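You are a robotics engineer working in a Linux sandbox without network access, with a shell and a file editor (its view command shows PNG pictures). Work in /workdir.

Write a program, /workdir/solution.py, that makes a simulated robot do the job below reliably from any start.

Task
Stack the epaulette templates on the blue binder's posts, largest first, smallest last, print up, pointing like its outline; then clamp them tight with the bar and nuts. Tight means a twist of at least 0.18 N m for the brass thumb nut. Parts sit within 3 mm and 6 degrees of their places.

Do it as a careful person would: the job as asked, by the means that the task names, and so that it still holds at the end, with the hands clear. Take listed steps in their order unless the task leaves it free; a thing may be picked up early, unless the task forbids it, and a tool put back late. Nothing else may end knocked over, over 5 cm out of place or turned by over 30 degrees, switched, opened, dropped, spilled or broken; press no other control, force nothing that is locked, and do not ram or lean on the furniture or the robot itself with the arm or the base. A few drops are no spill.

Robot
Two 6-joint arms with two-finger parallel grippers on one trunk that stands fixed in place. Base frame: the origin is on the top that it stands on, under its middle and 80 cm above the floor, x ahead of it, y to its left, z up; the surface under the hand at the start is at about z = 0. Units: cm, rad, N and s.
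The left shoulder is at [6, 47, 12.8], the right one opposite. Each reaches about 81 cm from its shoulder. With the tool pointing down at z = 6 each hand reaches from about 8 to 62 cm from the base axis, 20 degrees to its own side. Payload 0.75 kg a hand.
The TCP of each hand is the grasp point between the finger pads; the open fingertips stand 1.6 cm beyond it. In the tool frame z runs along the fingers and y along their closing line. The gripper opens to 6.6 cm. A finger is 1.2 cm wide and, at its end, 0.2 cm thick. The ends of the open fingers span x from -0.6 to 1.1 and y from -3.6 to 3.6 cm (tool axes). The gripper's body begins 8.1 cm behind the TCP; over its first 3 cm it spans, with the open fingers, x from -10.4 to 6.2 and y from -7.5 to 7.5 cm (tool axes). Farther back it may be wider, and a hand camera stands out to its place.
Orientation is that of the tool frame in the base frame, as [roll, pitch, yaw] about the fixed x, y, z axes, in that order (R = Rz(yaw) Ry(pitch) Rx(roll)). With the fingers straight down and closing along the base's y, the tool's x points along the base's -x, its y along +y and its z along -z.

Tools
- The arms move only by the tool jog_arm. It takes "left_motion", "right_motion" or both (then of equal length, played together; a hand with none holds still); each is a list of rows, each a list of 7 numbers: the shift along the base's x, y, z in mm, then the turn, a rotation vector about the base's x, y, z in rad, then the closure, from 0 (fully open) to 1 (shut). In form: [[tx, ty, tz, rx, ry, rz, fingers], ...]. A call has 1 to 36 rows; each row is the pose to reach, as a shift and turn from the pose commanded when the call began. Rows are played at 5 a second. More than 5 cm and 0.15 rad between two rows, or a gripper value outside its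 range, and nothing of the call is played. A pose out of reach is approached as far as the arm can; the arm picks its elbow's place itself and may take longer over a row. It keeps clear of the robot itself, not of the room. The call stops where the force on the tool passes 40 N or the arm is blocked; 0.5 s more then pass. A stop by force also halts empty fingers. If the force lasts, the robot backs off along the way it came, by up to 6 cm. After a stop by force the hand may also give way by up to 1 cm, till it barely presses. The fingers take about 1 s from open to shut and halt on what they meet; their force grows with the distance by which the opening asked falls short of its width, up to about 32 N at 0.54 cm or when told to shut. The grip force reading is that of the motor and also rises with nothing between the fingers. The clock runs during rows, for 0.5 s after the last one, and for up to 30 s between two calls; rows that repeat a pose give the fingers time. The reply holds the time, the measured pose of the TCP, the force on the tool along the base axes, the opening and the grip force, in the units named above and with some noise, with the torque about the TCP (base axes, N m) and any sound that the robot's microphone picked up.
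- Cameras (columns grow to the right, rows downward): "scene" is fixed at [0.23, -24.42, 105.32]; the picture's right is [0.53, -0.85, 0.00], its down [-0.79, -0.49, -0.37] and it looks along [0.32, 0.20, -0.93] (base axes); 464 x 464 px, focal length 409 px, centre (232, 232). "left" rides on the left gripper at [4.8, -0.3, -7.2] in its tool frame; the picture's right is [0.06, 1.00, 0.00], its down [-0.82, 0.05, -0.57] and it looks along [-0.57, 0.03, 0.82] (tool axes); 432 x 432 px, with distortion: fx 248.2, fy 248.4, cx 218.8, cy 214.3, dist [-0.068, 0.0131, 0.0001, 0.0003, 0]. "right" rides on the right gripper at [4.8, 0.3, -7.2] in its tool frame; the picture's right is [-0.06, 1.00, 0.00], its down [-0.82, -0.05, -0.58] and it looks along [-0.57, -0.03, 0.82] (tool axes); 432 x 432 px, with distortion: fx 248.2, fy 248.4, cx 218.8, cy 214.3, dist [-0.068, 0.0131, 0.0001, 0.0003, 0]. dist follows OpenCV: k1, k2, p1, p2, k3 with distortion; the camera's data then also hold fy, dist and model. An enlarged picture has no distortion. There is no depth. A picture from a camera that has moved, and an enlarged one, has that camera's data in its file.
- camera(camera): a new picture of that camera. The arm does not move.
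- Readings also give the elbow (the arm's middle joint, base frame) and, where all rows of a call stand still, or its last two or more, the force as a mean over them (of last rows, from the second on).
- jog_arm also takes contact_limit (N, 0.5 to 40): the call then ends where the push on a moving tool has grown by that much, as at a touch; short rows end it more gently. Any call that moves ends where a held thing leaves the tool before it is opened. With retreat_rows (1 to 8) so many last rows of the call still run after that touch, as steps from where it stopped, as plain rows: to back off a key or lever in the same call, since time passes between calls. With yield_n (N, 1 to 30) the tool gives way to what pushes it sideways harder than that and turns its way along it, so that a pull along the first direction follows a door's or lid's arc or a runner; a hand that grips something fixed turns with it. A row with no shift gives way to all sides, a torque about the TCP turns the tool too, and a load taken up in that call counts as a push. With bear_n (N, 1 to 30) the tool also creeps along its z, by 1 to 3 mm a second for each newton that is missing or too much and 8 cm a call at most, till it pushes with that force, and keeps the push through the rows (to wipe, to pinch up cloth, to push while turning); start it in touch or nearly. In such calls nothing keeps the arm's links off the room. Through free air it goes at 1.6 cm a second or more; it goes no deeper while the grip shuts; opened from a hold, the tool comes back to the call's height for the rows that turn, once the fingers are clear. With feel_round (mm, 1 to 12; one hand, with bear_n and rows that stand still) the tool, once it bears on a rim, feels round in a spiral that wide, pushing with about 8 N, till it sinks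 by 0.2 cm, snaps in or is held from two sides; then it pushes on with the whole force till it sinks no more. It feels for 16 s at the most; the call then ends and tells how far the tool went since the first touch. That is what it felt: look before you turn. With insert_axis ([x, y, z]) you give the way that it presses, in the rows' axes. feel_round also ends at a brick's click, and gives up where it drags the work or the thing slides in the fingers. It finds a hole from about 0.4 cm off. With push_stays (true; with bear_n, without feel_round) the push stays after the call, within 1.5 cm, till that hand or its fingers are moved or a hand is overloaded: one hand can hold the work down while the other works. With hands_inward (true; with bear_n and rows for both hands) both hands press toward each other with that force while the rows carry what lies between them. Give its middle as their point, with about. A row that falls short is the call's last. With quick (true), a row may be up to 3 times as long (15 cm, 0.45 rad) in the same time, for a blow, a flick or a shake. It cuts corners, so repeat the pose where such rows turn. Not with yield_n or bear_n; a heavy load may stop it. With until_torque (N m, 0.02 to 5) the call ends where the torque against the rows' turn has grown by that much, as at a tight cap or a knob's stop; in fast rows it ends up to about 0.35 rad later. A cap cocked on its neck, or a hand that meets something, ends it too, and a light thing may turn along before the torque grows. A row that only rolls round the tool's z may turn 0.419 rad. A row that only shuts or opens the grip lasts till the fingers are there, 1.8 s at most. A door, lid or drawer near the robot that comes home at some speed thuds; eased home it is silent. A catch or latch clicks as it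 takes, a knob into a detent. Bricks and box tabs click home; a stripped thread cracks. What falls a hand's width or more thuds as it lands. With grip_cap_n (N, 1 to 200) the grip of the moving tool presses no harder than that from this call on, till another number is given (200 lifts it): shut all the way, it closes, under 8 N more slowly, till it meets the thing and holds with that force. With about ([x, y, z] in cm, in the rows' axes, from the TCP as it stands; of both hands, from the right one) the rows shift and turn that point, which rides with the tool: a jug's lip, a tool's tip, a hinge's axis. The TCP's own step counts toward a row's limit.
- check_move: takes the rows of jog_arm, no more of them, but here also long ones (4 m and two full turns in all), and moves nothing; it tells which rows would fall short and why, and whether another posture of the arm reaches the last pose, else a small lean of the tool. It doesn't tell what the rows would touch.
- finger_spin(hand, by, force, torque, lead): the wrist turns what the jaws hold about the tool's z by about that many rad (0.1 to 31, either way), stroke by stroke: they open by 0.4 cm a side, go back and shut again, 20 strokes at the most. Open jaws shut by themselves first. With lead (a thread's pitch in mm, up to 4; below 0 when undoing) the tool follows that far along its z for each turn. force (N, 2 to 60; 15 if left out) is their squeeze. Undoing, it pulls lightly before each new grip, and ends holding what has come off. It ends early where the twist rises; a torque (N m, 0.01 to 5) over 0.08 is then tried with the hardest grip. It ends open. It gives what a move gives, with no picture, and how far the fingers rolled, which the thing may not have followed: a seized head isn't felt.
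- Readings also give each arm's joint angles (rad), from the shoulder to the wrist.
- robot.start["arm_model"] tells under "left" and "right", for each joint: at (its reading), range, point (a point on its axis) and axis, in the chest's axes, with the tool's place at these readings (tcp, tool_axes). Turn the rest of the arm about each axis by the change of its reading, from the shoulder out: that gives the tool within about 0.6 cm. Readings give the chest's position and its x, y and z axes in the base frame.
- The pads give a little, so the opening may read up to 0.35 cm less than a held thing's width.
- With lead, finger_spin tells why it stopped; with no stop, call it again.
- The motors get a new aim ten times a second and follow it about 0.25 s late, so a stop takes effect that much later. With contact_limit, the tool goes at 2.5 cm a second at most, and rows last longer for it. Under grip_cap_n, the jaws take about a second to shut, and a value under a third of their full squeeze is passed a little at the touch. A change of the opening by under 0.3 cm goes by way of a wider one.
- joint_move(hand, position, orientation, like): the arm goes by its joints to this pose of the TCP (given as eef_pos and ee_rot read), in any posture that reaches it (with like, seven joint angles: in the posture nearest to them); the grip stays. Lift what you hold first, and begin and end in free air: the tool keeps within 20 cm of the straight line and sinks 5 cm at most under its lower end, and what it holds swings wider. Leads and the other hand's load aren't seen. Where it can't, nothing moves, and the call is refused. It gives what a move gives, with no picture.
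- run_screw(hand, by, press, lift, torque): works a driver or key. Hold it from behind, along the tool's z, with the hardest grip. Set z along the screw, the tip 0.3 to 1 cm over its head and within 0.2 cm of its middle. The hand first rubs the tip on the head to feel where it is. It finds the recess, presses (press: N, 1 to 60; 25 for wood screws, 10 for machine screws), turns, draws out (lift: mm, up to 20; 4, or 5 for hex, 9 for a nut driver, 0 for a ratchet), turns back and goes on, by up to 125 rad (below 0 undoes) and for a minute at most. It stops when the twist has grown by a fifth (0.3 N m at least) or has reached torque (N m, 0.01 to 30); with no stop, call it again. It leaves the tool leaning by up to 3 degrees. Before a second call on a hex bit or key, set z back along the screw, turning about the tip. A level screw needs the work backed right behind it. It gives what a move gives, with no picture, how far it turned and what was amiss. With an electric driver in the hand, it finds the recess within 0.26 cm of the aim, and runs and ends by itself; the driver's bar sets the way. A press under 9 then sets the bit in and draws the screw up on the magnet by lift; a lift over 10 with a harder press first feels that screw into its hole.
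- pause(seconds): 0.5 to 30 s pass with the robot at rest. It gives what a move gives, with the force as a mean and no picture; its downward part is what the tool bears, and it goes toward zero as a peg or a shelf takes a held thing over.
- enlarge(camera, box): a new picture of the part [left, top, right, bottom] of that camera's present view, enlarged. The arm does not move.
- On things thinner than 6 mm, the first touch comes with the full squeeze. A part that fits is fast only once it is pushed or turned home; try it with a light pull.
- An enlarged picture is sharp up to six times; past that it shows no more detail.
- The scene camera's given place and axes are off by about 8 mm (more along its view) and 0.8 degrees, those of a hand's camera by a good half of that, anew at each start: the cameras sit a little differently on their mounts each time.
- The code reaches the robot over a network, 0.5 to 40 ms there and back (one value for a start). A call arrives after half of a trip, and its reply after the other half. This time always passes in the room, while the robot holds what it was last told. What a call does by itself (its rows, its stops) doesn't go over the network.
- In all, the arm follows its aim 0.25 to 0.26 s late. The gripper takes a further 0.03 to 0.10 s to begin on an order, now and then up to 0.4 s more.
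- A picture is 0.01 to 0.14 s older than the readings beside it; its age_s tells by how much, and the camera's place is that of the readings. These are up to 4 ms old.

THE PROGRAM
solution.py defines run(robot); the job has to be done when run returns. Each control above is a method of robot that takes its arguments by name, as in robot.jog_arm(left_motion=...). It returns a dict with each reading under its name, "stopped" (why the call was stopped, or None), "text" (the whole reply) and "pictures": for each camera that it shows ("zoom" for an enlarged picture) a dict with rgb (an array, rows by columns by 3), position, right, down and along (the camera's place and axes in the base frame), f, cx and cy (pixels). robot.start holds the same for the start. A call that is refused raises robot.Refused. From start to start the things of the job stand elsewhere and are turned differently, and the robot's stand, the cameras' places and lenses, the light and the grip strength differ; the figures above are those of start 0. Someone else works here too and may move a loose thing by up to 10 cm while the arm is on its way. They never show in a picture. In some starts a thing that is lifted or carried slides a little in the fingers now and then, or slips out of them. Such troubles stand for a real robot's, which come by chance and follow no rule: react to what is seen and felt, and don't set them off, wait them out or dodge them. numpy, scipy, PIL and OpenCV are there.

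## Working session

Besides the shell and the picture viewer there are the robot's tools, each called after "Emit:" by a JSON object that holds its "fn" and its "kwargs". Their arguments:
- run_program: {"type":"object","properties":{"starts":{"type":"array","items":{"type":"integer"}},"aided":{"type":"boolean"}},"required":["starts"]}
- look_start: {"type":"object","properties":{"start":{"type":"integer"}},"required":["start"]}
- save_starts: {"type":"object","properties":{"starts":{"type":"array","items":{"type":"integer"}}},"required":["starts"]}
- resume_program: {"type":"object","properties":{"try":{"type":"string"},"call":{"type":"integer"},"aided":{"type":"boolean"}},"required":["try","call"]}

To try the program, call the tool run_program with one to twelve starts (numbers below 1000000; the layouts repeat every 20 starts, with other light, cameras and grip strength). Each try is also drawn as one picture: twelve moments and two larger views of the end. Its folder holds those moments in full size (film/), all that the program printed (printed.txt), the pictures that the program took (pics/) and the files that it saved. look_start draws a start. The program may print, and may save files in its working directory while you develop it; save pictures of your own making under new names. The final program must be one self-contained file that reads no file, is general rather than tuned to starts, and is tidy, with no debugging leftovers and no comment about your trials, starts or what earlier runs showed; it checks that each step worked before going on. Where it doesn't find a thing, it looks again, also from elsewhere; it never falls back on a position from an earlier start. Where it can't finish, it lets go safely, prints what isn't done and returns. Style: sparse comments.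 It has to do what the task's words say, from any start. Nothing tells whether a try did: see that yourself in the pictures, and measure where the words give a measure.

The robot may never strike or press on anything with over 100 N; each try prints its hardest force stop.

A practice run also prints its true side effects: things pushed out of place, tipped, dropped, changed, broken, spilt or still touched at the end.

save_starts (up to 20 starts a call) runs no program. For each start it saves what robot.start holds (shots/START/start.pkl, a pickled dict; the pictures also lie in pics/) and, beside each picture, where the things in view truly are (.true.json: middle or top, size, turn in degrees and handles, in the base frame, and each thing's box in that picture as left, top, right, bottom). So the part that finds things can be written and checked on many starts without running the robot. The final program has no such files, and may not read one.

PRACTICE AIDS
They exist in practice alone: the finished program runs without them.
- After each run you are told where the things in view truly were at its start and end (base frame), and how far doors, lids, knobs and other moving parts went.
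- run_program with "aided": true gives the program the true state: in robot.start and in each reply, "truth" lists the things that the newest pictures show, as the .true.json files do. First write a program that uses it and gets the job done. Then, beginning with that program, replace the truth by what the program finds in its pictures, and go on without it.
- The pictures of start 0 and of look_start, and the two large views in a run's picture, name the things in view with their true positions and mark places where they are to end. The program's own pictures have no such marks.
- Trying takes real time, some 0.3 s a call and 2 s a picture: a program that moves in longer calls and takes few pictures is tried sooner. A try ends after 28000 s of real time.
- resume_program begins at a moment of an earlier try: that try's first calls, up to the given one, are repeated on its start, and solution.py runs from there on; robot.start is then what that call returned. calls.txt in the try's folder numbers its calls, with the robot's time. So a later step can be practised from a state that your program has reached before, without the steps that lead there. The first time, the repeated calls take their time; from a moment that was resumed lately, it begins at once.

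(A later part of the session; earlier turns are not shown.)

```bash
cd /workdir && cat src/e_find.py src/f_job.py; cat /tmp/exp_nut.py; cat dev/tail.py
```

```text
# ---------------------------------------------------------------- finding things

TABLE_TILES = [(x, y) for x in (22, 50) for y in (6, 34, -22)]
TILE_REACH = 15.0
ALL_ROUND = np.radians(np.arange(0, 360, 4))


def around(value, spread, count):
    return value + np.linspace(-spread, spread, count)


def identify_template(view, guess, slack):
    """Which template lies near the guess, and its fit."""
    fits = []
    for shape in TEMPLATES:
        pose = view.match(shape, guess.p, 1.2, [guess.p[2]], around(guess.yaw, 0.06, 5))[0][1]
        fits.append(view.fit(shape, pose, slack))
    k = int(np.argmax([fit.support for fit in fits]))
    return TEMPLATES[k], fits[k]


def spot_flat_parts(view, centre, reach, heights=(1.8,), slack=(0.3, 0.3, 0.3, 0.02, 0.02, 0.05)):
    """The (shape, fit) pairs of the templates and the bar that the view shows."""
    guesses = [hit for k in (1, 4) for hit in view.match(TEMPLATES[k], centre, reach, heights, ALL_ROUND, 5, 6)]
    found = []
    for score, pose in sorted(guesses, key=lambda hit: -hit[0]):
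        if score > 0.36 and all(norm((pose.p - fit.pose.p)[:2]) > 3.2 for _, fit in found):
            shape, fit = identify_template(view, pose, slack)
            if fit.good(0.6):
                found.append((shape, fit))
    score, pose = view.match(BAR, centre, reach, np.add(heights, 0.4), ALL_ROUND[:45], 7)[0]
    fit = view.fit(BAR, pose, slack)
    if score > 0.45 and fit.good(0.55):
        found.append((BAR, fit))
    return found


def dark_spots(view, centre, reach, z, count):
    """Places on the plane z where something the size of the nut's bore is darker than all round it."""
    scale, low = 8, np.asarray(centre[:2]) - reach - 1
    rgb, clear = view.flatten(low, low + 2 * reach + 2, z, scale)
    light = np.log(cv2.GaussianBlur(rgb.mean(2), (0, 0), 1.0) + 15)
    ring = cv2.circle(np.zeros((13, 13), np.uint8), (6, 6), 6, 1)
    depth = (cv2.erode(light, ring) - light) * cv2.erode(clear, ring) * (cv2.blur(rgb[..., 0], (13, 13)) > 45)
    for _ in range(count):
        _, top, _, spot = cv2.minMaxLoc(depth)
        if top > 0.15:
            yield np.r_[low + np.array(spot) / scale, z]
        cv2.circle(depth, spot, scale, 0.0, -1)


def fit_nut(view, bore, heights):
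    """The nut whose bore is seen at this point: level at one of the heights, or else tilted."""
    sight = bore - view.pose.p
    pixels = view.focal[0] / norm(sight)
    reaches = np.maximum(pixels * np.array([0.3, 0.2, 0.15, 0.14]), 2)
    points = [bore + sight * (z - bore[2]) / sight[2] for z in heights]
    fits = [view.fit(NUT, Pose(p), (0.3, 0.3, 0.01, 0.003, 0.003, 0.01), reaches) for p in points]
    fit = max(fits, key=lambda fit: fit.support)
    if fit.support < 0.7:
        guesses = [Pose(np.mean(points, 0), turn(tilt * axis))
                   for tilt in (0.35, 0.8, 1.2) for axis in circle_edges(0, 1, 8)[0]]
        guesses = [guess for guess in guesses if guess.R[:, 2] @ sight < -0.35 * norm(sight)]
        tilted = view.best_fit(NUT, guesses, (0.4, 0.2), reaches, 0.85)
        if tilted.support > fit.support + 0.15:
            fit = tilted
    return fit


def is_brass(colour):
    red, green, blue = colour
    return blue < 0.8 * min(red, green) or min(colour) > 190


def spot_nuts(view, centre, reach, count=6):
    heights = (BOARD_Z + NUT_HEIGHT, NUT_HEIGHT)
    fits = [fit_nut(view, bore, heights) for bore in dark_spots(view, centre, reach, np.mean(heights), count)]
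    return [fit for fit in fits if fit.good(0.7, 0.6) and is_brass(NUT.colour(view, fit.pose))]


def crossing(rays):
    """The point nearest to the rays, each given by a camera's place and a point that it saw."""
    across = [np.eye(3) - np.outer(b - a, b - a) / norm(b - a) ** 2 for a, b in rays]
    return np.linalg.solve(sum(across), sum(m @ a for m, (a, _) in zip(across, rays)))


def roughness(view, points):
    """How much edge the picture shows at these points; a bare surface shows little."""
    light = np.log(cv2.GaussianBlur(view.rgb, (0, 0), 1.5) + 40)
    slope = np.hypot(cv2.Sobel(light, -1, 1, 0), cv2.Sobel(light, -1, 0, 1)).mean(2) / 8
    uv = view.project(points)
    return np.where(view.shows(uv), map_coordinates(slope, [uv[..., 1], uv[..., 0]], order=1), 0.01)


class SceneCamera:
    def __init__(self, robot):
        self.robot = robot
        self.shift = np.zeros(3)
        self.whole = View(robot.start["pictures"]["scene"])

    def look(self):
        self.whole = View(self.robot.camera(camera="scene")["pictures"]["scene"])
        return self.whole

    def enlarge(self, centre, reach):
        """Enlarged view of a square of the table, or None where that is out of the picture."""
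        uv = self.whole.project(np.c_[rectangle(reach, reach) + centre[:2], np.ones(4)] - self.shift)
        rows, columns = self.whole.clear.shape
        low, high = np.maximum(uv.min(0), 0), np.minimum(uv.max(0), (columns, rows))
        if np.any(high - low < 24):
            return None
        reply = self.robot.enlarge(camera="scene", box=[int(v) for v in (*low, *high)])
        view = View(reply["pictures"]["zoom"])
        view.pose = Pose(view.pose.p + self.shift, view.pose.R)
        return view


# ---------------------------------------------------------------- the work place

class Spot:
    """Where a part was seen. Only a close look tells the templates' sizes apart for sure."""

    def __init__(self, shape, pose, sure=False):
        self.shape, self.pose, self.sure = shape, pose, sure


class Bench:
    """The arms, the cameras and what they have found."""

    def __init__(self, robot):
        self.robot = robot
        self.arms = [Arm(robot, "left"), Arm(robot, "right")]
        for arm in self.arms:
            arm.anchor()
        self.scene = SceneCamera(robot)
        self.calibration, self.calibrated, self.busy = None, [], None
        self.spots, self.stacked = [], []

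    @property
    def binder(self):
        return self.calibration.binder()

    def on_posts(self, z):
        return self.binder.raised(z - PLATE_Z)

    def travel(self, arm, pose, rest=0):
        """Goes to the pose, over the posts where the way is long."""
        here = arm.tool
        if norm((pose.p - here.p)[:2]) > 3 or norm(pose.minus(here)[3:]) > 0.4:
            height = max(POST_Z + 4.0, min(pose.p[2], here.p[2]))
            for via in (here, pose):
                above = via.raised(height - via.p[2])
                if via.p[2] < height - 0.8 and arm.posture(above) is not None:
                    arm.go(above)
        arm.go(pose, rest=rest)

    def park(self, arm, wide=False):
        if wide:
            self.travel(arm, Pose((30, 52 * arm.sign, 25), DOWN))
        else:
            self.travel(arm, Pose((28, 44 * arm.sign, 19), pointing_down(np.pi / 2 * arm.sign)))
        if self.busy is arm:
            self.busy = None

    def take_turn(self, arm):
        if self.busy not in (None, arm):
            self.park(self.busy)
        self.busy = arm
        if arm not in self.calibrated:
            self.calibrate(arm)

    def clear_view(self):
        for arm in self.arms:
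            if arm.tool.p[1] * arm.sign < 50:
                self.park(arm, wide=True)

    def find_binder(self):
        for _ in range(2):
            self.clear_view()
            score, pose = self.scene.look().match(PLATE, (35, 0), np.array([27, 42]), [PLATE_Z],
                                                  np.radians(np.arange(0, 180, 4)), 4)[0]
            if score > 0.45:
                view = self.scene.enlarge(pose.p, 11)
                yaws = np.r_[around(pose.yaw, 0.09, 7), around(pose.yaw + np.pi, 0.09, 7)]
                score, pose = view.match(OUTLINE, pose.p, 1.5, [PLATE_Z], yaws)[0]
                print("binder", score, pose.p, np.degrees(pose.yaw))  #DBG
                if score > 0.3:
                    self.calibration = Calibration(self.arms, pose)
                    return
        raise Trouble("the binder was not found")

    def sight_binder(self, arm, reach=0.6):
        """Looks at the binder's outline and refines the calibration with it."""
        view, guess = arm.look(), self.binder
        if self.stacked:
            heights = np.cumsum([shape.thickness for shape in self.stacked])
            view.hide(guess(np.concatenate([np.c_[shape.corners, 0 * shape.corners[:, 0] + z]
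                                            for shape, z in zip(self.stacked, heights)])))
        if reach > 1:
            guess = view.match(OUTLINE, guess.p, reach, around(PLATE_Z, 1.2, 5), around(guess.yaw, 0.2, 15))[0][1]
            guess = view.fit(OUTLINE, guess, (0.8, 0.08), (12, 9, 6)).pose
        fit = view.fit(OUTLINE, guess)
        print(f"  binder {arm.side} {fit.support:.2f} {fit.seen:.2f}", (fit.pose.minus(self.binder) * np.repeat([10, 57.3], 3)).round(1), (fit.pose((0, 0, 4.8)) - self.on_posts(POST_Z).p).round(2) * 10)  #DBG
        if fit.good(0.6):
            self.calibration.add_binder(arm, view, fit)
        return view, fit.good(0.6)

    def sight_fingers(self, arm, view):
        view.clear[3:-3, 3:-3] = 1
        fit = view.fit(Fingers(arm.width), view.pose @ arm.mount().inv(), (0.5, 0.004), (24, 16, 10, 6, 4, 2.5, 2))
        if fit.good(0.6):
            self.calibration.add_fingers(arm, view, fit)

    def calibrate(self, arm):
        arm.closure, good = 0.0, 0
        for height, spin, lean in ((15, 0, 0.45), (12, -1.3, 0.3), (11.5, -0.6, 0.0), (10.5, 0, 0.3)):
            while True:
                axes = pointing_down(arm.sign * np.pi / 2, lean) @ turn(-arm.sign * spin * UP)
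                pose = Pose(self.binder.p + (0, 0, height - PLATE_Z), axes)
                if arm.reaches(pose) or lean > 0.75:
                    break
                lean += 0.05
            self.travel(arm, pose, rest=4)
            view, found = self.sight_binder(arm, 4.0 if good == 0 else 1.5)
            good += found
            if found and good <= 2:
                self.sight_fingers(arm, view)
        if good < 2:
            raise Trouble(f"the {arm.side} hand's camera does not find the binder")
        print("  errors", np.degrees(arm.error[:6]).round(1), arm.error[16:19].round(2), self.binder.p.round(2), np.degrees(self.binder.yaw).round(1))  #DBG
        self.calibrated.append(arm)
        self.scene.shift = self.binder.p - self.calibration.first.p

    def note(self, shape, pose, sure=False):
        """Keeps a sighting, unless a surer one stands for the same thing."""
        same = [spot for spot in self.spots if norm((spot.pose.p - pose.p)[:2]) < 2.0]
        if sure or not any(spot.sure for spot in same):
            print("  noted", shape.name, pose.p, f"{np.degrees(pose.yaw):.0f} {np.degrees(pose.tilt):.0f}", sure) if not same or sure else 0  #DBG
            self.spots = [spot for spot in self.spots if spot not in same] + [Spot(shape, pose, sure)]

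    def survey(self):
        """Searches the table with the scene camera."""
        self.clear_view()
        for centre in TABLE_TILES:
            view = self.scene.enlarge(centre, TILE_REACH + 6)
            if view is not None:
                for shape, fit in spot_flat_parts(view, centre, TILE_REACH):
                    self.note(shape, fit.pose)


# ---------------------------------------------------------------- templates and bar

def flat_grasp(shape, place, flip, lean):
    """Tool pose in the part's frame: tips across its width, past its lower face where there is room."""
    axes = pointing_down(flip * np.pi, lean)
    under = place.p[2] - shape.thickness
    room = under - (BOARD_Z if under > BOARD_Z - 0.4 else 0.0)
    past = -0.15 if shape is BAR else np.clip(room - 0.1, -0.02, 0.25)
    tips = np.array([0 if shape is BAR else -0.4, 0, TIP_HALF * abs(np.sin(lean)) - shape.thickness - past])
    return Pose(tips - axes @ (TIP_X, 0, TIP_Z), axes)


class Stacker:
    """Puts the templates and the bar on the posts."""

    def __init__(self, bench):
        self.bench, self.stacked = bench, bench.stacked

    @property
    def top(self):
        return PLATE_Z + sum(shape.thickness for shape in self.stacked)

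    def plan(self, shape, place):
        """The arm and grasp, as upright as may be, that reach both the part and the posts."""
        bench = self.bench
        arms = sorted(bench.arms, key=lambda arm: norm(place.p - arm.pivots[1]))
        ends = place, place.raised(7), bench.on_posts(PLATE_Z), bench.on_posts(POST_Z + 2.5)
        for leans in ((0.15, 0.25, 0.35, 0.45, 0.55, 0.65), (0.0, -0.15, -0.3)):
            for arm in arms:
                for lean in leans:
                    grasp = flat_grasp(shape, place, arm.sign * np.sin(bench.binder.yaw) < 0, lean)
                    if arm.reaches(*[end @ grasp for end in ends]):
                        return arm, grasp
        raise Trouble(f"the {shape.name} is out of reach")

    def aligned(self, shape, pose):
        """The pose with noise in its tilt dropped, and the bar's ends named as at the binder."""
        if shape is BAR and np.cos(pose.yaw - self.bench.binder.yaw) < 0:
            pose = pose @ level(0, 0, 0, np.pi)
        return level(*pose.p, pose.yaw) if pose.tilt < 0.04 else pose

    def likeliest(self, shape):
        def doubt(spot):
            if spot.shape is shape:
                return -spot.sure
            if spot.sure or shape not in TEMPLATES or spot.shape not in TEMPLATES:
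                return np.inf
            return abs(TEMPLATES.index(spot.shape) - TEMPLATES.index(shape) + 0.2)

        bench = self.bench
        spots = [spot for spot in bench.spots if doubt(spot) < 2.5
                 and not (self.stacked and norm((spot.pose.p - bench.binder.p)[:2]) < 1.0)]
        return min(spots, key=doubt, default=None)

    def sight(self, view, shape, guess, reach):
        """What lies near the guess, as (shape, pose), or None."""
        heights = guess.p[2] + np.array([0.0, -0.8] if reach > 2 else [0.0])
        score, pose = view.match(shape, guess.p, reach, heights, around(guess.yaw, 0.12, 9))[0]
        slack = (0.4, 0.04)
        found, fit = (shape, view.fit(shape, pose, slack)) if shape is BAR else identify_template(view, pose, slack)
        print(f"  sight {found.name} {score:.2f} {fit.support:.2f} {fit.seen:.2f}", fit.pose.p.round(2), np.degrees([fit.pose.yaw, fit.pose.tilt]).round(1))  #DBG
        return (found, self.aligned(found, fit.pose)) if fit.good() else None

    def locate(self, shape):
        """Finds the part with a hand's camera."""
        bench = self.bench
        for search in (None, bench.survey, bench.survey):
            if search:
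                search()
            for _ in range(8):
                spot = self.likeliest(shape)
                if spot is None:
                    break
                bench.spots.remove(spot)
                guess = self.aligned(spot.shape, level(*spot.pose.p[:2], PAD_Z + shape.thickness, spot.pose.yaw))
                arm, grasp = self.plan(shape, guess)
                bench.take_turn(arm)
                arm.closure = 0.0
                bench.travel(arm, guess.raised(7) @ grasp, rest=3)
                view = arm.look()
                seen = self.sight(view, shape, guess, 2.5)
                if seen is None:
                    for other, fit in spot_flat_parts(view, guess.p, 12, (1.3, 2.1), (0.5, 0.08)):
                        bench.note(other, fit.pose, fit.good(0.85))
                    continue
                bench.note(*seen, True)
                if seen[0] is shape:
                    return seen[1]
        raise Trouble(f"the {shape.name} was not found")

    def pick(self, shape):
        bench = self.bench
        place = self.locate(shape)
        arm, grasp = self.plan(shape, place)
        bench.take_turn(arm)
        arm.aim_width(shape.width + 1.5)
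        bench.travel(arm, place.raised(1.5) @ grasp, rest=3)
        seen = self.sight(arm.look(), shape, place, 1.0)
        if seen is None or seen[0] is not shape:
            raise Trouble(f"the {shape.name} is not where it was")
        place = seen[1]
        arm.settle(place.raised(0.4) @ grasp, 0.3, 2)
        arm.settle(place @ grasp, 0.12, 3)
        print("  at grasp", ((place @ grasp).minus(arm.tool) * np.repeat([10, 57.3], 3)).round(1))  #DBG
        arm.grip(0)
        print("  width", arm.width, shape.width)  #DBG
        if abs(arm.width - shape.width) > 0.6:
            raise Trouble(f"the fingers missed the {shape.name}")
        return arm, arm.tool.inv() @ place

    def sight_held(self, arm, shape, hold):
        """The part's pose in the hand."""
        view, tool = arm.look(), arm.tool
        fit = view.fit(shape, tool @ hold, (0.6, 0.1), (16, 10, 6, 4, 2.5, 2))
        print(f"  held {fit.support:.2f} {fit.seen:.2f}", (fit.pose.minus(tool @ hold) * np.repeat([10, 57.3], 3)).round(1), "sd", (np.sqrt(np.diag(fit.covariance)) * np.repeat([10, 57.3], 3)).round(2))  #DBG
        if not fit.good(0.55):
            raise Trouble(f"the {shape.name} is not seen in the hand")
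        return tool.inv() @ fit.pose

    def thread(self, arm, shape, hold):
        bench = self.bench

        def tool_for(gap):
            return bench.on_posts(POST_Z + gap + shape.thickness) @ hold.inv()

        arm.go(arm.tool.raised(tool_for(2.0).p[2] - arm.tool.p[2]), step=2.0)
        arm.go(tool_for(2.0))
        for _ in range(4):
            arm.go(tool_for(1.0), step=1.0, rest=3)
            hold = self.sight_held(arm, shape, hold)
            for gap in (0.6, 0.3, 0.1, -0.3, -0.8):
                arm.go(tool_for(gap), step=0.4, rest=2)
                print(f"  gap {gap}", (arm.tool.minus(tool_for(gap)) * np.repeat([10, 57.3], 3)).round(1), arm.force)  #DBG
                if gap == 0.1:  #DBG
                    arm.look()  #DBG
            hold = self.sight_held(arm, shape, hold)
            holes = (arm.tool @ hold)([[-HOLE_X, 0, -shape.thickness], [HOLE_X, 0, -shape.thickness]])
            print("  holes", bench.on_posts(POST_Z).inv()(holes).ravel())  #DBG
            if holes[:, 2].max() < POST_Z - 0.4:
                break
        else:
            raise Trouble(f"the {shape.name} does not go over the posts")
        tips = tool_for(0)([[TIP_X - TIP_HALF, 0, TIP_Z], [TIP_X + TIP_HALF, 0, TIP_Z]])[:, 2].min()
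        end = self.top - POST_Z + max(POST_Z - tips, 0) + 0.1
        for gap in np.linspace(-0.8, end, int((-0.8 - end) / 1.5) + 2)[1:]:
            arm.go(tool_for(gap), step=0.6, rest=1)
            print(f"  gap {gap:.1f}", (arm.tool.minus(tool_for(gap)) * np.repeat([10, 57.3], 3)).round(1), arm.force)  #DBG
        arm.grip(shape.width + 1.5)
        arm.go(tool_for(2.0), step=1.5, rest=3)
        view, _ = bench.sight_binder(arm)
        seat = bench.on_posts(self.top + shape.thickness)
        fit = view.fit(shape, seat, (0.3, 0.03))
        print(f"  placed {fit.support:.2f} {fit.seen:.2f}", (fit.pose.minus(seat) * np.repeat([10, 57.3], 3)).round(1))  #DBG

    def stack(self, shape):
        bench = self.bench
        for _ in range(4):
            try:
                arm, hold = self.pick(shape)
                self.thread(arm, shape, hold)
            except Trouble as trouble:
                print("TROUBLE", trouble)  #DBG
                if bench.busy is not None:
                    arm = bench.busy
                    arm.grip(6.6)
                    arm.move(arm.tool.raised(max(POST_Z + 4.5 - arm.tool.p[2], 0)))
                continue
            self.stacked.append(shape)
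            bench.spots = [spot for spot in bench.spots if not (spot.sure and spot.shape is shape)]
            return
        raise Trouble(f"the {shape.name} is not on the posts")


def run(robot):
    bench = Bench(robot)
    bench.find_binder()
    bench.take_turn(bench.arms[0])
    bench.survey()
    stacker = Stacker(bench)
    for shape in TEMPLATES + [BAR]:
        print(shape.name, bench.arms[0].reply["t"], bench.arms[1].reply["t"])  #DBG
        stacker.stack(shape)
    bench.clear_view()  #DBG
    bench.scene.enlarge(bench.binder.p, 10)  #DBG


def nut_grasp(top, yaw, lean=0.0):
    axes = pointing_down(yaw, lean)
    return Pose(top - axes @ (0, 0, TIP_Z - NUT_HEIGHT + 0.3), axes)

def show(arm, tag):
    r = arm.reply; print("  ", tag, f"t {r['t']:.1f} roll {arm.q[5]:.3f} cmd {arm.command[5]:.3f} w {arm.width:.2f} ff {r['left_finger_force']}", r["left_force"], r["left_torque"], arm.tool.p, r["stopped"], [l for l in r["text"].split("\n") if "sound" in l or "heard" in l or "micro" in l])

def run(robot):
    bench = Bench(robot)
    arm = bench.arms[0]
    bench.stacked += TEMPLATES + [BAR]
    bench.calibration = Calibration(bench.arms, level(34.3, 3.8, PLATE_Z, -np.pi / 2))
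    bench.take_turn(arm)
    for guess, px in (((52.3, 11.5, 1.4), -3), ((20.2, -8.3, 2.3), 3)):
        guess = np.array(guess)
        out = guess - arm.pivots[1]; yaw = np.arctan2(out[1], out[0]) + 2.3
        global MAX_SPAN; MAX_SPAN = 58.9
        arm.closure = 0
        axes = pointing_down(yaw, 0.3)
        bench.travel(arm, Pose(guess + (0, 0, 8), axes), rest=3)
        v1 = arm.look(); fits = spot_nuts(v1, guess, 11)
        f1 = min(fits, key=lambda f: norm(f.pose.p - guess))
        arm.aim_width(4.4)
        arm.go(nut_grasp(f1.pose.p + (0, 0, 2.2), yaw), rest=3)
        v2 = arm.look(); f2 = fit_nut(v2, f1.pose.p, [guess[2]])
        print("top", crossing([(v1.pose.p, f1.pose.p), (v2.pose.p, f2.pose.p)]), f2.pose.p, f2.support)
        top = f2.pose.p
        arm.go(nut_grasp(top + (0, 0, 0.6), yaw), step=1.0, rest=1)
        arm.settle(nut_grasp(top, yaw), 0.1)
        arm.grip(0, grip_cap_n=200)
        hold = arm.tool.inv()(top); print("hold", hold); hold[1] = 0
        arm.go(arm.tool.raised(3), step=1.5)
        post = bench.on_posts(POST_Z)((px, 0, 0)); out = post - arm.pivots[1]; yaw = np.arctan2(out[1], out[0]) + 2.6
        bench.travel(arm, nut_grasp(post + (0, 0, NUT_HEIGHT + 1.0), yaw), rest=3)
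        v = arm.look(); f = v.fit(NUT, arm.tool @ Pose(hold, DOWN), (0.3, 0.3, 0.01, 0.1, 0.1, 0.01), (10, 6, 4, 3.5))
        print("held", f.support, f.seen, arm.tool.inv()(f.pose.p), np.degrees(f.pose.tilt))
        tool_for = lambda gap: Pose(post + (0, 0, NUT_HEIGHT + gap) - pointing_down(yaw) @ hold, pointing_down(yaw))
        arm.settle(tool_for(0.3), 0.06, point=hold, weights=(1, 1, 0.3, 3, 3, 0.5))
        for gap in (-0.1, -0.45, -0.8):
            arm.step(tool_for(gap), point=hold, weights=(1, 1, 1, 3, 3, 0.5))
            print("gap", gap, (arm.tool @ Pose(hold)).p - post - (0, 0, NUT_HEIGHT), arm.force, arm.reply["left_mean force"])
        arm.look()
        top = arm.tool(hold)
        for k in range(12):
            arm.grip(0, grip_cap_n=12); show(arm, "shut")
            stopped = arm.roll(arm.q[5] + 2.7, until_torque=0.12); show(arm, "roll")
            if stopped or (k and abs(arm.reply["left_torque"][2]) > 0.1):
                arm.grip(0, grip_cap_n=200); show(arm, "hard")
                if arm.q[5] < -1:
                    arm.grip(4); arm.roll(arm.q[5] - 2.0); arm.grip(0)
                for i in range(10 if px < 0 else 30):
                    arm.roll(0.06, rest=1); show(arm, "twist")
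                break
            arm.grip(4.0, rest=2); a = arm.look(); fa = fit_nut(a, top, [top[2]])
            arm.roll(arm.q[5] - 2.7, rest=3); show(arm, "back"); b = arm.look(); fb = fit_nut(b, top, [top[2]])
            top = crossing([(a.pose.p, fa.pose.p), (b.pose.p, fb.pose.p)])
            print("  nut", top - post, round(fa.support, 2), round(fb.support, 2), "tool", arm.tool(hold) - top, np.degrees((arm.tool @ Pose(R=DOWN)).tilt))
            yaw = (arm.tool @ Pose(R=DOWN)).yaw
            arm.settle(nut_grasp(top, yaw), 0.12, 2, point=(0, 0, 1), weights=(1, 1, 0.5, 4, 4, 0))
        arm.grip(5); arm.go(arm.tool.raised(5), rest=3); arm.look()
    bench.clear_view()
    bench.scene.enlarge(bench.binder.p, 8)


# ---- development only
import pickle as _pk, traceback as _tb, builtins as _bi
np.set_printoptions(precision=2, suppress=True, linewidth=170)
_log = []
class _Rec:
    def __init__(s, r): s._r = r; s.start = r.start; s.Refused = r.Refused; s.n = 0
    def __getattr__(s, name):
        f = getattr(s._r, name)
        def g(**k):
            r = f(**k); s.n += 1
            _log.append(dict(kind='call', n=s.n, name=name, args=k, reply={a: b for a, b in r.items() if a != 'truth'}))
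            return r
        return g
_rec = None
_out = []
def print(*a):
    _out.append(f"[{_rec.n}] " + " ".join(str(x) for x in a))
_look = Arm.look
def _look2(self):
    v = _look(self); _log.append(dict(kind='view', n=_rec.n, side=self.side, pose=(v.pose.p, v.pose.R), tool=(self.tool.p, self.tool.R), width=self.width)); return v
Arm.look = _look2
_run = run
def run(robot):
    global _rec
    _rec = _Rec(robot); _rec.now = robot.start
    if 'left' not in robot.start['pictures']:
        _rec.start = dict(robot.start, pictures={k: robot.camera(camera=k)['pictures'][k] for k in ('left', 'right', 'scene')})
    _log.append(dict(kind='start', reply=dict(_rec.start)))
    try:
        _run(_rec)
    except Exception:
        print(_tb.format_exc()); _bi.print('EXC', _tb.format_exc()[-300:])
    finally:
        _pk.dump(_log, open('log.pkl', 'wb')); open('out.txt', 'w').write("\n".join(_out) + "\n")
```

Emit:
{"fn": "resume_program", "kwargs": {"try": "009_start1", "call": 207}}

```text
start 1: the program ran to its end; ended at 636 s after 225 calls; force stops 0; side effects: none; picture: runs/012_start1/film.png
truly, at the start (base frame, cm): epaulette template middle [31.5, 25.8, 1.9], turned -90.0 degrees; epaulette template middle [23.5, -17.8, 1.9], turned -90.0 degrees; epaulette template middle [39.5, -17.8, 1.9], turned -90.0 degrees; epaulette template middle [23.5, 25.8, 1.9], turned -90.0 degrees; epaulette template middle [39.5, 25.8, 1.9], turned -90.0 degrees; epaulette template middle [31.5, -17.8, 1.9], turned -90.0 degrees; clamp bar middle [24.0, 4.0, 2.1], turned -90.0 degrees; brass thumb nut middle [52.6, 11.5, 0.7], turned -157.0 degrees; brass thumb nut middle [20.2, -8.3, 1.6], turned -89.0 degrees; template binder middle [34.5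, 4.0, 3.9], turned -90.0 degrees; template board middle [31.5, 4.0, 0.9], turned -90.0 degrees; iron pattern weight middle [24.0, 40.0, 2.4], turned 90.0 degrees; rubber stamp middle [43.0, 41.0, 3.9], turned 115.0 degrees; iron pattern weight middle [31.5, 44.5, 2.4], turned 90.0 degrees; pencil middle [60.0, 28.0, 0.4], turned 158.0 degrees; tape measure middle [57.4, -29.7, 0.8], its own corners [[62.9, -55.5, 1.2], [50.6, 6.6, 1.6], [50.6, 6.5, 0.0], [62.8, -54.4, 0.0]], 50% lying open
truly, at the end (base frame, cm): epaulette template middle [35.0, -4.2, 2.3], turned -87.0 degrees; epaulette template middle [35.0, -4.3, 2.7], turned -87.0 degrees; epaulette template middle [34.9, -4.3, 3.1], turned -88.0 degrees; epaulette template middle [34.9, -4.2, 3.5], turned -87.0 degrees; epaulette template middle [35.0, -4.2, 3.9], turned -87.0 degrees; epaulette template middle [34.8, -4.2, 4.3], turned -87.0 degrees; clamp bar middle [34.8, -4.2, 4.9], turned -87.0 degrees; brass thumb nut middle [34.7, -1.2, 6.0], turned -178.0 degrees; brass thumb nut middle [35.1, -7.2, 6.4], turned -63.0 degrees; pen pot middle [25.0, 54.0, 4.9], turned 90.0 degrees; iron pattern weight middle [31.5, 44.5, 2.4], turned 90.0 degrees; blank pattern card middle [32.3, -51.4, 0.1], turned 93.0 degrees; iron pattern weight middle [24.0, 40.0, 2.4], turned 90.0 degrees; rubber stamp middle [43.0, 41.0, 3.9], turned 115.0 degrees; ink pad middle [42.0, 52.5, 0.8], turned 90.0 degrees; cuff tab pattern middle [53.5, -47.9, 0.1], turned 90.0 degrees
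```

```bash
cd /workdir && cut -c1-220 runs/012_start1/out.txt
```

```text
[1] anchor [-0.99 -1.77 -2.93  0.64  1.78 -0.94] None
[2] anchor [ 0.6  -2.32  0.12  0.05 -2.87  0.69] None
[4]   binder left 0.86 0.95 [ 2.1 -1.4  0.6  0.2 -0.3 -2.1] [ 1.8 -1.6  0.6]
[6]   binder left 0.55 0.82 [ 0.2  0.5 -0.2 -1.2 -1.4  0. ] [-1.   1.4 -0.2]
[8]   binder left 0.64 0.95 [-1.  -0.6  0.1  0.3 -2.8 -0.1] [-3.4 -0.8  0. ]
[10]   binder left 0.80 1.00 [ 0.3 -0.5 -0.2  0.4  1.3 -0. ] [ 1.3 -0.8 -0.2]
[10]   errors [-0.   0.   0.1  1.   0.1  1.2] [-0.26 -0.21 -0.14] [34.22  3.73  2.1 ] -90.7
[15] top [52.31 11.25  1.12] [52.32 11.12  1.4 ] 0.984375
[17]     trim [-0.2  0.5 -2.   0.1  0.2  0.1] [ 0.4 -0.6  1.5]
[18]     trim [ 0.3  1.4 -1.5  0.3  0.1  0.2] [-2.7  1.3 -0.3]
[19]     trim [ 1.6 -0.8  1.7 -0.3 -0.3  0.2] [-1.9  2.3 -0.2]
[20]     trim [ 0.7 -0.2  2.  -0.1  0.1  0.3] [-2.   1.3 -0.3]
[21] hold [-0.05  0.05  0.54]
[25] held 0.8235294117647058 0.796875 [-0.1  -0.03  0.55] 4.614796111154286
[26]     trim [ 0.5 -1.5  1.4 -0.4 -0.2  0.2] [-0.1 -0.1  1. ]
[27]     trim [-0.2 -0.8 -0.3 -0.   0.1 -0.5] [ 0.3  0.9 -0.1]
[28]     trim [-1.5  1.2 -1.4  0.7  0.5 -0.7] [-1.8  2.   0.3]
[29]     trim [ 0.2 -1.3 -1.4 -0.   0.1 -1.1] [-0.2  0.2  0. ]
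[30] gap -0.1 [-0.04 -0.06 -0.22] [ 1.6 -1.9  0.8] [1.27, -2.04, 0.36]
[31] gap -0.45 [-0.03 -0.05 -0.24] [ 0.7 -0.8  0.1] [0.62, -0.68, 0.71]
[32] gap -0.8 [-0.02 -0.03 -0.86] [ 1.4 -2.4  6.1] [1.45, -2.31, 5.51]
[34]    shut t 315.1 roll 2.590 cmd 2.590 w 2.64 ff 14.4 [1.6, -2.2, 4.9] [0.0, 0.19, -0.02] [34.23  6.66  7.99] None []
[35]    roll t 318.9 roll -2.680 cmd -2.699 w 2.64 ff 13.6 [1.7, -2.2, 2.2] [-0.15, 0.06, 0.01] [34.31  6.73  7.87] None []
[38]    back t 324.2 roll 2.690 cmd 2.697 w 4.06 ff 0.0 [-0.6, 0.7, 0.0] [0.0, 0.0, -0.03] [34.12  7.    7.64] None []
[39]   nut [-0.07  0.09  0.32] 0.81 0.89 tool [-0.07  0.23 -0.12] 0.49694963684531346
[40]     trim [-1.1  0.6 -2.1  0.1  0.3  0.3] [-1.5  2.4 -0.2]
[41]     trim [ 0.6  1.2 -0.5  0.2 -0.   0.2] [ 0.3  0.5 -1.6]
[42]    shut t 329.3 roll 2.689 cmd 2.683 w 2.71 ff 10.0 [-1.3, 0.4, -0.7] [-0.02, -0.04, 0.06] [34.22  6.89  7.84] None []
[43]    roll t 332.7 roll -2.694 cmd -2.705 w 2.67 ff 9.8 [-2.5, 0.7, -0.3] [-0.1, 0.02, 0.05] [34.12  6.87  7.8 ] None []
[46]    back t 338.0 roll 2.687 cmd 2.692 w 3.96 ff 0.0 [0.9, -0.5, -0.6] [-0.04, -0.01, 0.0] [34.32  6.84  7.95] None []
[47]   nut [-0.02  0.13  0.14] 0.86 0.75 tool [0.08 0.02 0.36] 0.3169096089841958
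[48]     trim [-0.8 -0.1 -2.7 -0.2  0.1 -0. ] [-0.2  0.8  0.6]
[49]     trim [-0.4  1.7 -2.1  0.6  0.3  0. ] [-2.   3.5 -1.1]
[50]    shut t 342.8 roll 2.690 cmd 2.689 w 2.74 ff 9.4 [-1.4, 0.9, 2.7] [0.01, 0.09, 0.03] [34.21  7.04  7.38] None []
[51]    roll t 346.6 roll -2.693 cmd -2.701 w 2.67 ff 9.7 [-2.4, 0.6, -0.7] [-0.12, -0.02, 0.02] [34.19  6.88  7.34] None []
[54]    back t 352.0 roll 2.691 cmd 2.693 w 3.96 ff 0.0 [0.2, 0.4, -0.2] [0.0, 0.03, -0.03] [34.34  7.07  7.25] None []
[55]   nut [0.02 0.11 0.16] 0.84 0.77 tool [ 0.05  0.28 -0.35] 0.8050059518896526
[56]     trim [-0.5  0.7 -1.8  0.3  0.4  0.1] [ 0.4 -1.  -1.1]
[57]     trim [ 1.4  0.8  0.9 -0.  -0.3  0. ] [ 1.  -2.1 -0.8]
[58]    shut t 356.7 roll 2.694 cmd 2.693 w 2.74 ff 9.5 [1.6, -1.4, -1.1] [-0.03, 0.03, -0.06] [34.22  6.84  7.72] None []
[59]    roll t 360.0 roll -2.685 cmd -2.701 w 2.67 ff 9.3 [1.9, -2.6, 0.3] [-0.02, 0.06, 0.05] [34.29  6.81  7.68] None []
[62]    back t 365.8 roll 2.683 cmd 2.688 w 3.96 ff 0.1 [0.0, 0.5, -1.3] [-0.03, 0.0, 0.0] [34.22  6.9   7.79] None []
[63]   nut [-0.03  0.13  0.01] 0.67 0.88 tool [-0.    0.09  0.33] 0.32269101991107413
[64]     trim [ 0.7 -1.3  0.3 -0.4 -0.4  0. ] [-1.7  1.2  0.3]
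[65]     trim [-0.3  0.3 -0.2  0.1 -0.1  3. ] [ 0.9  1.5 -0.2]
[66]    shut t 370.5 roll 2.735 cmd 2.734 w 2.74 ff 10.7 [0.4, -1.2, 3.7] [0.02, 0.0, 0.02] [34.2   6.89  7.42] None []
[67]    roll t 373.8 roll -2.683 cmd -2.700 w 2.74 ff 10.0 [-1.0, 0.0, 0.7] [-0.11, -0.03, 0.0] [34.18  6.86  7.36] None []
[70]    back t 379.7 roll 2.689 cmd 2.695 w 4.03 ff 0.1 [-0.5, 0.3, -0.3] [0.03, -0.03, -0.04] [34.11  6.95  7.25] None []
[71]   nut [-0.05  0.13 -0.09] 0.59 0.8 tool [-0.11  0.13 -0.1 ] 0.5454613180468237
[72]     trim [ 0.1  0.   0.3 -0.2 -0.1  0.2] [ 1.  -2.9 -0.1]
[73]    shut t 383.5 roll 2.693 cmd 2.693 w 2.74 ff 9.6 [2.1, -2.4, -0.5] [-0.01, 0.1, 0.01] [34.19  6.91  7.4 ] None []
[74]    roll t 386.9 roll -2.687 cmd -2.700 w 2.74 ff 9.9 [0.9, -1.9, 0.6] [-0.04, 0.03, 0.1] [34.1   6.92  7.37] None []
[77]    back t 392.3 roll 2.690 cmd 2.695 w 4.03 ff 0.2 [0.4, 0.2, -0.5] [-0.03, 0.02, -0.06] [34.13  7.06  7.46] None []
[78]   nut [-0.07  0.15 -0.29] 0.8 0.72 tool [-0.06  0.22  0.31] 0.11765769748017274
[79]     trim [ 0.1 -0.   0.4 -0.2 -0.1  0.1] [-1.   1.2  0.2]
[80]    shut t 395.7 roll 2.693 cmd 2.693 w 2.67 ff 9.8 [0.3, 1.1, 3.3] [0.08, 0.11, -0.05] [34.19  6.82  7.03] None []
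[81]    roll t 399.0 roll -2.685 cmd -2.700 w 2.67 ff 10.2 [1.3, 0.4, 0.2] [-0.03, -0.09, 0.04] [34.24  6.83  6.95] None []
[84]    back t 404.4 roll 2.686 cmd 2.695 w 3.96 ff 0.0 [0.3, -0.2, 0.5] [0.02, 0.02, -0.02] [34.14  6.7   6.94] None []
[85]   nut [-0.09  0.12 -0.41] 0.72 0.73 tool [-0.03 -0.11 -0.09] 0.22321288057305538
[86]     trim [-0.7  0.5 -1.1  0.3  0.3  0.2] [ 0.5 -2.5 -0.7]
[87]    shut t 407.6 roll 2.689 cmd 2.689 w 2.71 ff 9.4 [2.7, -3.8, 0.0] [-0.12, 0.04, -0.03] [34.15  6.93  7.07] None []
[88]    roll t 408.8 roll 1.918 cmd 1.918 w 2.71 ff 11.1 [-1.3, 2.5, -0.6] [-0.02, -0.02, -0.03] [34.4   7.27  7.1 ] stopped in row 4 (left hand): the torque grew by the amount asked; the commanded pose is now the measur
[89]    hard t 409.8 roll 1.931 cmd 1.918 w 2.64 ff 30.3 [-0.6, 1.8, 0.2] [-0.09, 0.02, -0.12] [34.39  7.27  7.1 ] None []
[90]    twist t 410.7 roll 1.889 cmd 1.858 w 2.64 ff 31.2 [0.2, 1.3, 0.4] [0.1, -0.1, 0.25] [34.4   7.26  7.1 ] None []
[91]    twist t 411.7 roll 1.827 cmd 1.798 w 2.64 ff 31.0 [-0.7, 0.7, -0.4] [0.07, -0.1, 0.33] [34.43  7.25  7.1 ] None []
[92]    twist t 412.6 roll 1.770 cmd 1.738 w 2.64 ff 30.7 [1.2, 0.3, -0.1] [0.06, -0.01, 0.37] [34.45  7.24  7.1 ] None []
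[93]    twist t 413.8 roll 1.701 cmd 1.678 w 2.64 ff 31.0 [0.2, -1.0, -1.1] [0.12, 0.09, 0.2] [34.47  7.23  7.07] None []
[94]    twist t 414.7 roll 1.651 cmd 1.618 w 2.64 ff 31.5 [1.1, -1.2, 1.4] [0.12, 0.09, 0.45] [34.48  7.21  7.06] None []
[95]    twist t 415.6 roll 1.590 cmd 1.558 w 2.67 ff 32.0 [2.5, -3.1, -0.2] [0.1, 0.02, 0.4] [34.52  7.19  7.07] None []
[96]    twist t 416.6 roll 1.523 cmd 1.498 w 2.67 ff 32.3 [2.3, -2.9, 0.8] [0.11, 0.02, 0.39] [34.61  7.25  7.07] None []
[97]    twist t 417.5 roll 1.463 cmd 1.438 w 2.71 ff 32.6 [0.9, -1.0, 0.2] [0.07, -0.05, 0.36] [34.67  7.22  7.09] None []
[98]    twist t 418.5 roll 1.401 cmd 1.378 w 2.71 ff 32.7 [2.2, -1.5, 0.2] [0.08, 0.0, 0.32] [34.71  7.2   7.09] None []
[99]    twist t 419.4 roll 1.335 cmd 1.318 w 2.67 ff 33.2 [2.1, -1.8, 0.3] [-0.04, -0.07, 0.28] [34.71  7.15  7.05] None []
[106] top [19.76 -8.37  2.15] [19.73 -8.43  2.3 ] 0.84375
[108]     trim [-0.4 -0.6 -0.5  0.  -0.1 -0.1] [ 1.4 -0.1 -0.1]
[109] hold [-0.06  0.    0.48]
[114] held 0.7924528301886793 0.828125 [-0.07 -0.01  0.48] 4.853012064596622
[115]     trim [ 0.3  0.6 -0.4  0.5 -0.1 -0.3] [0.  0.8 0.7]
[116]     trim [ 0.6  0.8 -1.2  0.6 -0.   0.1] [-2.4  1.8  0.2]
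[117]     trim [-0.5 -1.  -1.6  0.1  0.3  0.6] [ 0.3 -1.  -0.7]
[118]     trim [ 0.3 -0.3 -2.1  0.3  0.1  0.2] [ 1.   0.2 -0.4]
[119] gap -0.1 [-0.09  0.16 -0.26] [-1.7  3.1 -0.6] [-2.17, 2.65, -0.91]
[120] gap -0.45 [-0.07  0.05 -0.66] [-2.   1.7  1.2] [-1.99, 1.51, 1.2]
[121] gap -0.8 [-0.07  0.04 -0.68] [-2.1  2.4  2. ] [-2.46, 2.07, 1.68]
[123]    shut t 447.5 roll 2.577 cmd 2.545 w 2.71 ff 14.5 [-2.1, 2.0, 1.0] [0.02, 0.06, -0.01] [34.12  0.7   8.09] None []
[124]    roll t 450.9 roll -2.689 cmd -2.732 w 2.67 ff 11.1 [-0.1, -1.5, 4.7] [0.06, 0.06, 0.08] [34.29  0.62  7.82] None []
[127]    back t 456.3 roll 2.686 cmd 2.665 w 3.96 ff 0.1 [0.5, -0.6, -0.6] [0.02, -0.02, -0.01] [34.62  0.81  7.53] None []
[128]   nut [0.01 0.04 0.39] 0.88 0.88 tool [ 0.42  0.11 -0.24] 1.2098835202140814
[129]     trim [ 1.1  1.2 -0.3  0.1  0.   0. ] [ 2.1 -3.1  0. ]
[130]     trim [-0.  -0.6  0.3 -0.2 -0.2  0. ] [ 0.5 -1.  -0.8]
[131]    shut t 461.0 roll 2.694 cmd 2.672 w 2.74 ff 10.4 [1.4, -2.7, 0.2] [0.09, 0.03, -0.02] [34.17  0.67  7.89] None []
[132]    roll t 464.3 roll -2.674 cmd -2.722 w 2.67 ff 10.6 [1.9, -3.2, 1.7] [0.12, -0.01, 0.05] [34.43  0.55  8.31] None []
[135]    back t 469.7 roll 2.688 cmd 2.665 w 3.96 ff 0.1 [-0.6, 1.4, -0.3] [-0.01, 0.01, -0.03] [34.23  0.56  8.5 ] None []
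[136]   nut [ 0.02 -0.03  0.29] 0.8 0.92 tool [ 0.02 -0.1   0.83] 0.7563074638601248
[137]     trim [ 0.3 -0.7  0.2 -0.2 -0.2  0.1] [ 0.8 -0.1  1.3]
[138]    shut t 473.0 roll 2.691 cmd 2.665 w 2.67 ff 9.7 [-1.2, -0.1, 0.9] [-0.02, -0.04, 0.04] [34.17  0.7   7.44] None []
[139]    roll t 476.4 roll -2.677 cmd -2.726 w 2.67 ff 9.7 [0.8, -1.0, 5.0] [0.02, 0.07, 0.0] [34.22  0.7   7.26] None []
[142]    back t 481.8 roll 2.677 cmd 2.663 w 3.96 ff 0.0 [3.2, 7.8, -3.1] [-0.06, -0.1, -0.15] [36.73  2.8   6.58] None []
[143]   nut [ 0.69 -0.36  1.51] 0.81 0.5 tool [ 1.85  2.51 -2.31] 1.9649655556818335
[144]     trim [-3.1 -3.  -2.1  0.3 -0.1 -0.5] [0.3 0.1 0.1]
[145]     trim [-1.7 -1.1 -2.8  0.1  0.1 -0.2] [ 2.7 -3.7 -0.6]
[146]    shut t 488.7 roll 2.717 cmd 2.690 w 0.00 ff 11.9 [-0.3, 0.9, -1.0] [0.01, -0.01, 0.04] [34.62  0.42  8.84] None []
[147]    roll t 492.1 roll -2.685 cmd -2.727 w 0.00 ff 11.3 [2.0, -3.6, 0.4] [0.03, 0.04, 0.03] [35.15  0.58  8.69] None []
[150]    back t 498.3 roll 2.689 cmd 2.668 w 3.99 ff 0.0 [1.1, -1.6, -0.1] [0.05, 0.02, -0.04] [35.07  0.63  8.83] None []
[151]   nut [ 0.71 -0.4   1.25] 0.45 0.52 tool [0.17 0.36 0.2 ] 0.2456676721015594
[152]     trim [ 1.2  1.6 -0.5 -0.  -0.1  0.4] [-2.1  4.1  1.5]
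[153]     trim [ 1.3  0.9 -0.6  0.1  0.  -0. ] [-0.5  2.1  2.6]
[154]    shut t 504.7 roll 2.693 cmd 2.666 w 0.00 ff 11.4 [-1.3, 1.6, 0.5] [-0.03, 0.03, -0.03] [34.55  0.09  8.63] None []
[155]    roll t 508.0 roll -2.686 cmd -2.726 w 0.00 ff 11.6 [4.2, -5.5, 2.3] [0.0, 0.01, 0.03] [35.14  0.11  7.9 ] None []
[158]    back t 514.2 roll 2.678 cmd 2.668 w 4.03 ff 0.4 [-4.2, 8.7, -3.7] [0.05, -0.07, -0.2] [35.16  1.07  7.43] None []
[159]   nut [ 0.82 -0.49  1.48] 0.41 0.43 tool [ 0.14  0.91 -1.43] 2.3943020420178454
[160]     trim [  1.5   6.7 -10.2   1.8   0.9   0.3] [-2.1  7.7 -4.6]
[161]     trim [-2.5 -8.4  9.5 -1.9 -0.8 -0.3] [ 0.5 -1.  -0.9]
[162]    shut t 520.6 roll 2.692 cmd 2.671 w 0.00 ff 16.6 [-0.7, 0.5, -1.8] [-0.02, -0.02, -0.01] [34.85 -0.6  10.35] None []
[163]    roll t 523.9 roll -2.678 cmd -2.721 w 0.00 ff 16.4 [2.9, -4.2, 0.8] [0.03, 0.05, 0.0] [34.95 -0.81 10.28] None []
[166]    back t 530.1 roll 2.683 cmd 2.663 w 3.99 ff 0.0 [1.0, -1.4, -0.7] [-0.03, 0.0, -0.05] [34.86 -0.71 10.37] None []
[167]   nut [ 0.9  -0.32  1.31] 0.31 0.53 tool [-0.21 -1.08  1.67] 2.810089054108686
[168]     trim [-2.4 -4.9  8.7 -1.2 -0.4 -0.5] [-0.4 -0.4  1.4]
[169]     trim [-1.7  1.6 -4.   0.6  0.2  0.1] [-2.3  3.9 -0.5]
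[170]    shut t 536.4 roll 2.681 cmd 2.655 w 0.00 ff 13.3 [0.5, -0.3, 0.6] [0.02, -0.02, 0.04] [35.07  0.46  8.36] None []
[171]    roll t 539.8 roll -2.685 cmd -2.726 w 0.00 ff 12.9 [2.0, -3.5, 0.2] [0.0, 0.01, 0.0] [35.41  0.82  7.22] None []
[174]    back t 545.7 roll 2.688 cmd 2.671 w 3.99 ff 0.0 [-0.4, 0.4, 0.2] [-0.02, -0.02, -0.04] [35.41  0.83  8.07] None []
[175]   nut [ 1.02 -0.35  1.44] 1.0 0.47 tool [ 0.2   0.51 -0.75] 0.6277966059101195
[176]     trim [1.2 1.4 0.4 0.1 0.1 0. ] [-1.5  2.4 -0.3]
[177]     trim [-0.4 -1.3  2.5 -0.5 -0.3  0.1] [ 1.5 -2.7  0.4]
[178]    shut t 552.1 roll 2.700 cmd 2.679 w 0.00 ff 15.5 [1.4, -2.7, 0.9] [-0.03, 0.0, 0.02] [35.15  0.25  9.19] None []
[179]    roll t 555.4 roll -2.677 cmd -2.720 w 0.00 ff 15.7 [2.3, -3.7, 0.0] [0.02, 0.01, 0.04] [35.23  0.2   9.12] None []
[182]    back t 561.6 roll 2.685 cmd 2.669 w 3.99 ff 0.0 [1.0, -0.7, -0.7] [0.04, -0.01, -0.04] [35.13  0.36  9.42] None []
[183]   nut [ 1.05 -0.31  1.37] 0.28 0.38 tool [-0.1  -0.01  0.67] 0.7126977707588454
[184]     trim [ 0.1  1.2  0.5  0.4 -0.1  0.5] [-2.   2.3 -0.9]
[185]     trim [ 0.4 -0.  -0.2  0.2 -0.1  0.1] [-2.2  2.3  0.1]
[186]    shut t 568.0 roll 2.690 cmd 2.659 w 0.00 ff 13.2 [-1.4, 3.1, 0.8] [0.02, 0.0, 0.01] [35.18  0.33  8.77] None []
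[187]    roll t 571.4 roll -2.687 cmd -2.730 w 0.00 ff 13.2 [3.0, -3.8, 0.6] [-0.01, 0.03, 0.03] [35.59  0.5   7.6 ] None []
[190]    back t 577.5 roll 2.687 cmd 2.669 w 3.99 ff 0.1 [-0.7, -1.3, -0.2] [-0.04, -0.07, -0.02] [35.29  0.43  8.07] None []
[191]   nut [ 1.09 -0.21  1.34] 0.28 0.41 tool [ 0.01 -0.03 -0.65] 0.5797840253755413
[192]     trim [ 0.8 -1.2  1.2 -0.5 -0.3  0.3] [ 1.7 -3.2  0.6]
[193]     trim [-0.3  0.1  1.5 -0.1 -0.1  1.5] [ 0.9 -3.1  0.2]
[194]    shut t 583.9 roll 2.723 cmd 2.699 w 0.00 ff 13.6 [0.7, -1.3, -0.2] [0.02, 0.03, -0.04] [35.2   0.74  8.98] None []
[195]    roll t 587.4 roll -2.687 cmd -2.724 w 0.00 ff 13.4 [1.3, -3.7, 0.1] [-0.01, -0.01, 0.04] [35.46  0.71  8.98] None []
[198]    back t 593.5 roll 2.697 cmd 2.673 w 3.99 ff 0.0 [1.9, -2.4, 1.2] [0.02, 0.04, -0.06] [35.46  0.74  9.21] None []
[199]   nut [ 1.1  -0.07  1.17] 0.45 0.5 tool [0.18 0.13 0.66] 0.24173055635071392
[200]     trim [-1.3  0.3  0.8  0.1  0.   0.5] [ 0.6 -0.2  0.3]
[201]     trim [-1.3  0.6 -1.8  0.3  0.2  0.1] [-2.8  2.9 -0.7]
[202]    shut t 599.9 roll 2.701 cmd 2.674 w 0.00 ff 15.5 [-2.2, 1.5, -1.2] [-0.04, -0.04, 0.02] [35.13  0.71  8.4 ] None []
[203]    roll t 603.2 roll -2.687 cmd -2.728 w 0.00 ff 15.8 [1.5, -2.5, 0.4] [-0.02, 0.01, 0.02] [35.54  0.88  7.25] None []
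[206]    back t 609.5 roll 2.686 cmd 2.670 w 3.96 ff 0.1 [2.1, 5.3, -3.4] [0.04, -0.06, -0.08] [37.05  2.27  7.55] None []
[207]   nut [ 1.18 -0.24  1.26] 0.3 0.38 tool [ 1.68  1.85 -1.09] 1.860614470677413
[208]     trim [-2.6 -3.1  2.2 -0.4 -0.2 -0.3] [ 1.6 -2.3  0.9]
[209]     trim [-1.1  2.3 -3.5  0.7  0.5  0.1] [-0.7  2.1  0.6]
[210]    shut t 616.2 roll 2.724 cmd 2.697 w 0.00 ff 0.7 [0.5, -0.8, 0.6] [0.01, 0.01, 0.02] [35.42  0.6   8.39] None []
[211]    roll t 619.5 roll -2.685 cmd -2.726 w 0.00 ff 0.6 [4.1, -4.6, 0.4] [0.01, 0.0, 0.0] [35.67  0.83  7.23] None []
[214]    back t 625.6 roll 2.685 cmd 2.669 w 4.03 ff 1.6 [-3.9, 8.5, -1.3] [0.01, -0.03, -0.21] [35.72  1.6   7.32] None []
[215]   nut [ 1.05 -0.04  0.86] 0.61 0.62 tool [ 0.47  1.   -0.92] 2.787290534201398
[216]     trim [ 4.7  9.3 -9.6  1.9  0.9  0.4] [ 2.   2.6 -4.3]
[217]     trim [-7.2 -8.7  8.6 -1.8 -0.6 -0.6] [ 1.  -0.6 -0.9]
```

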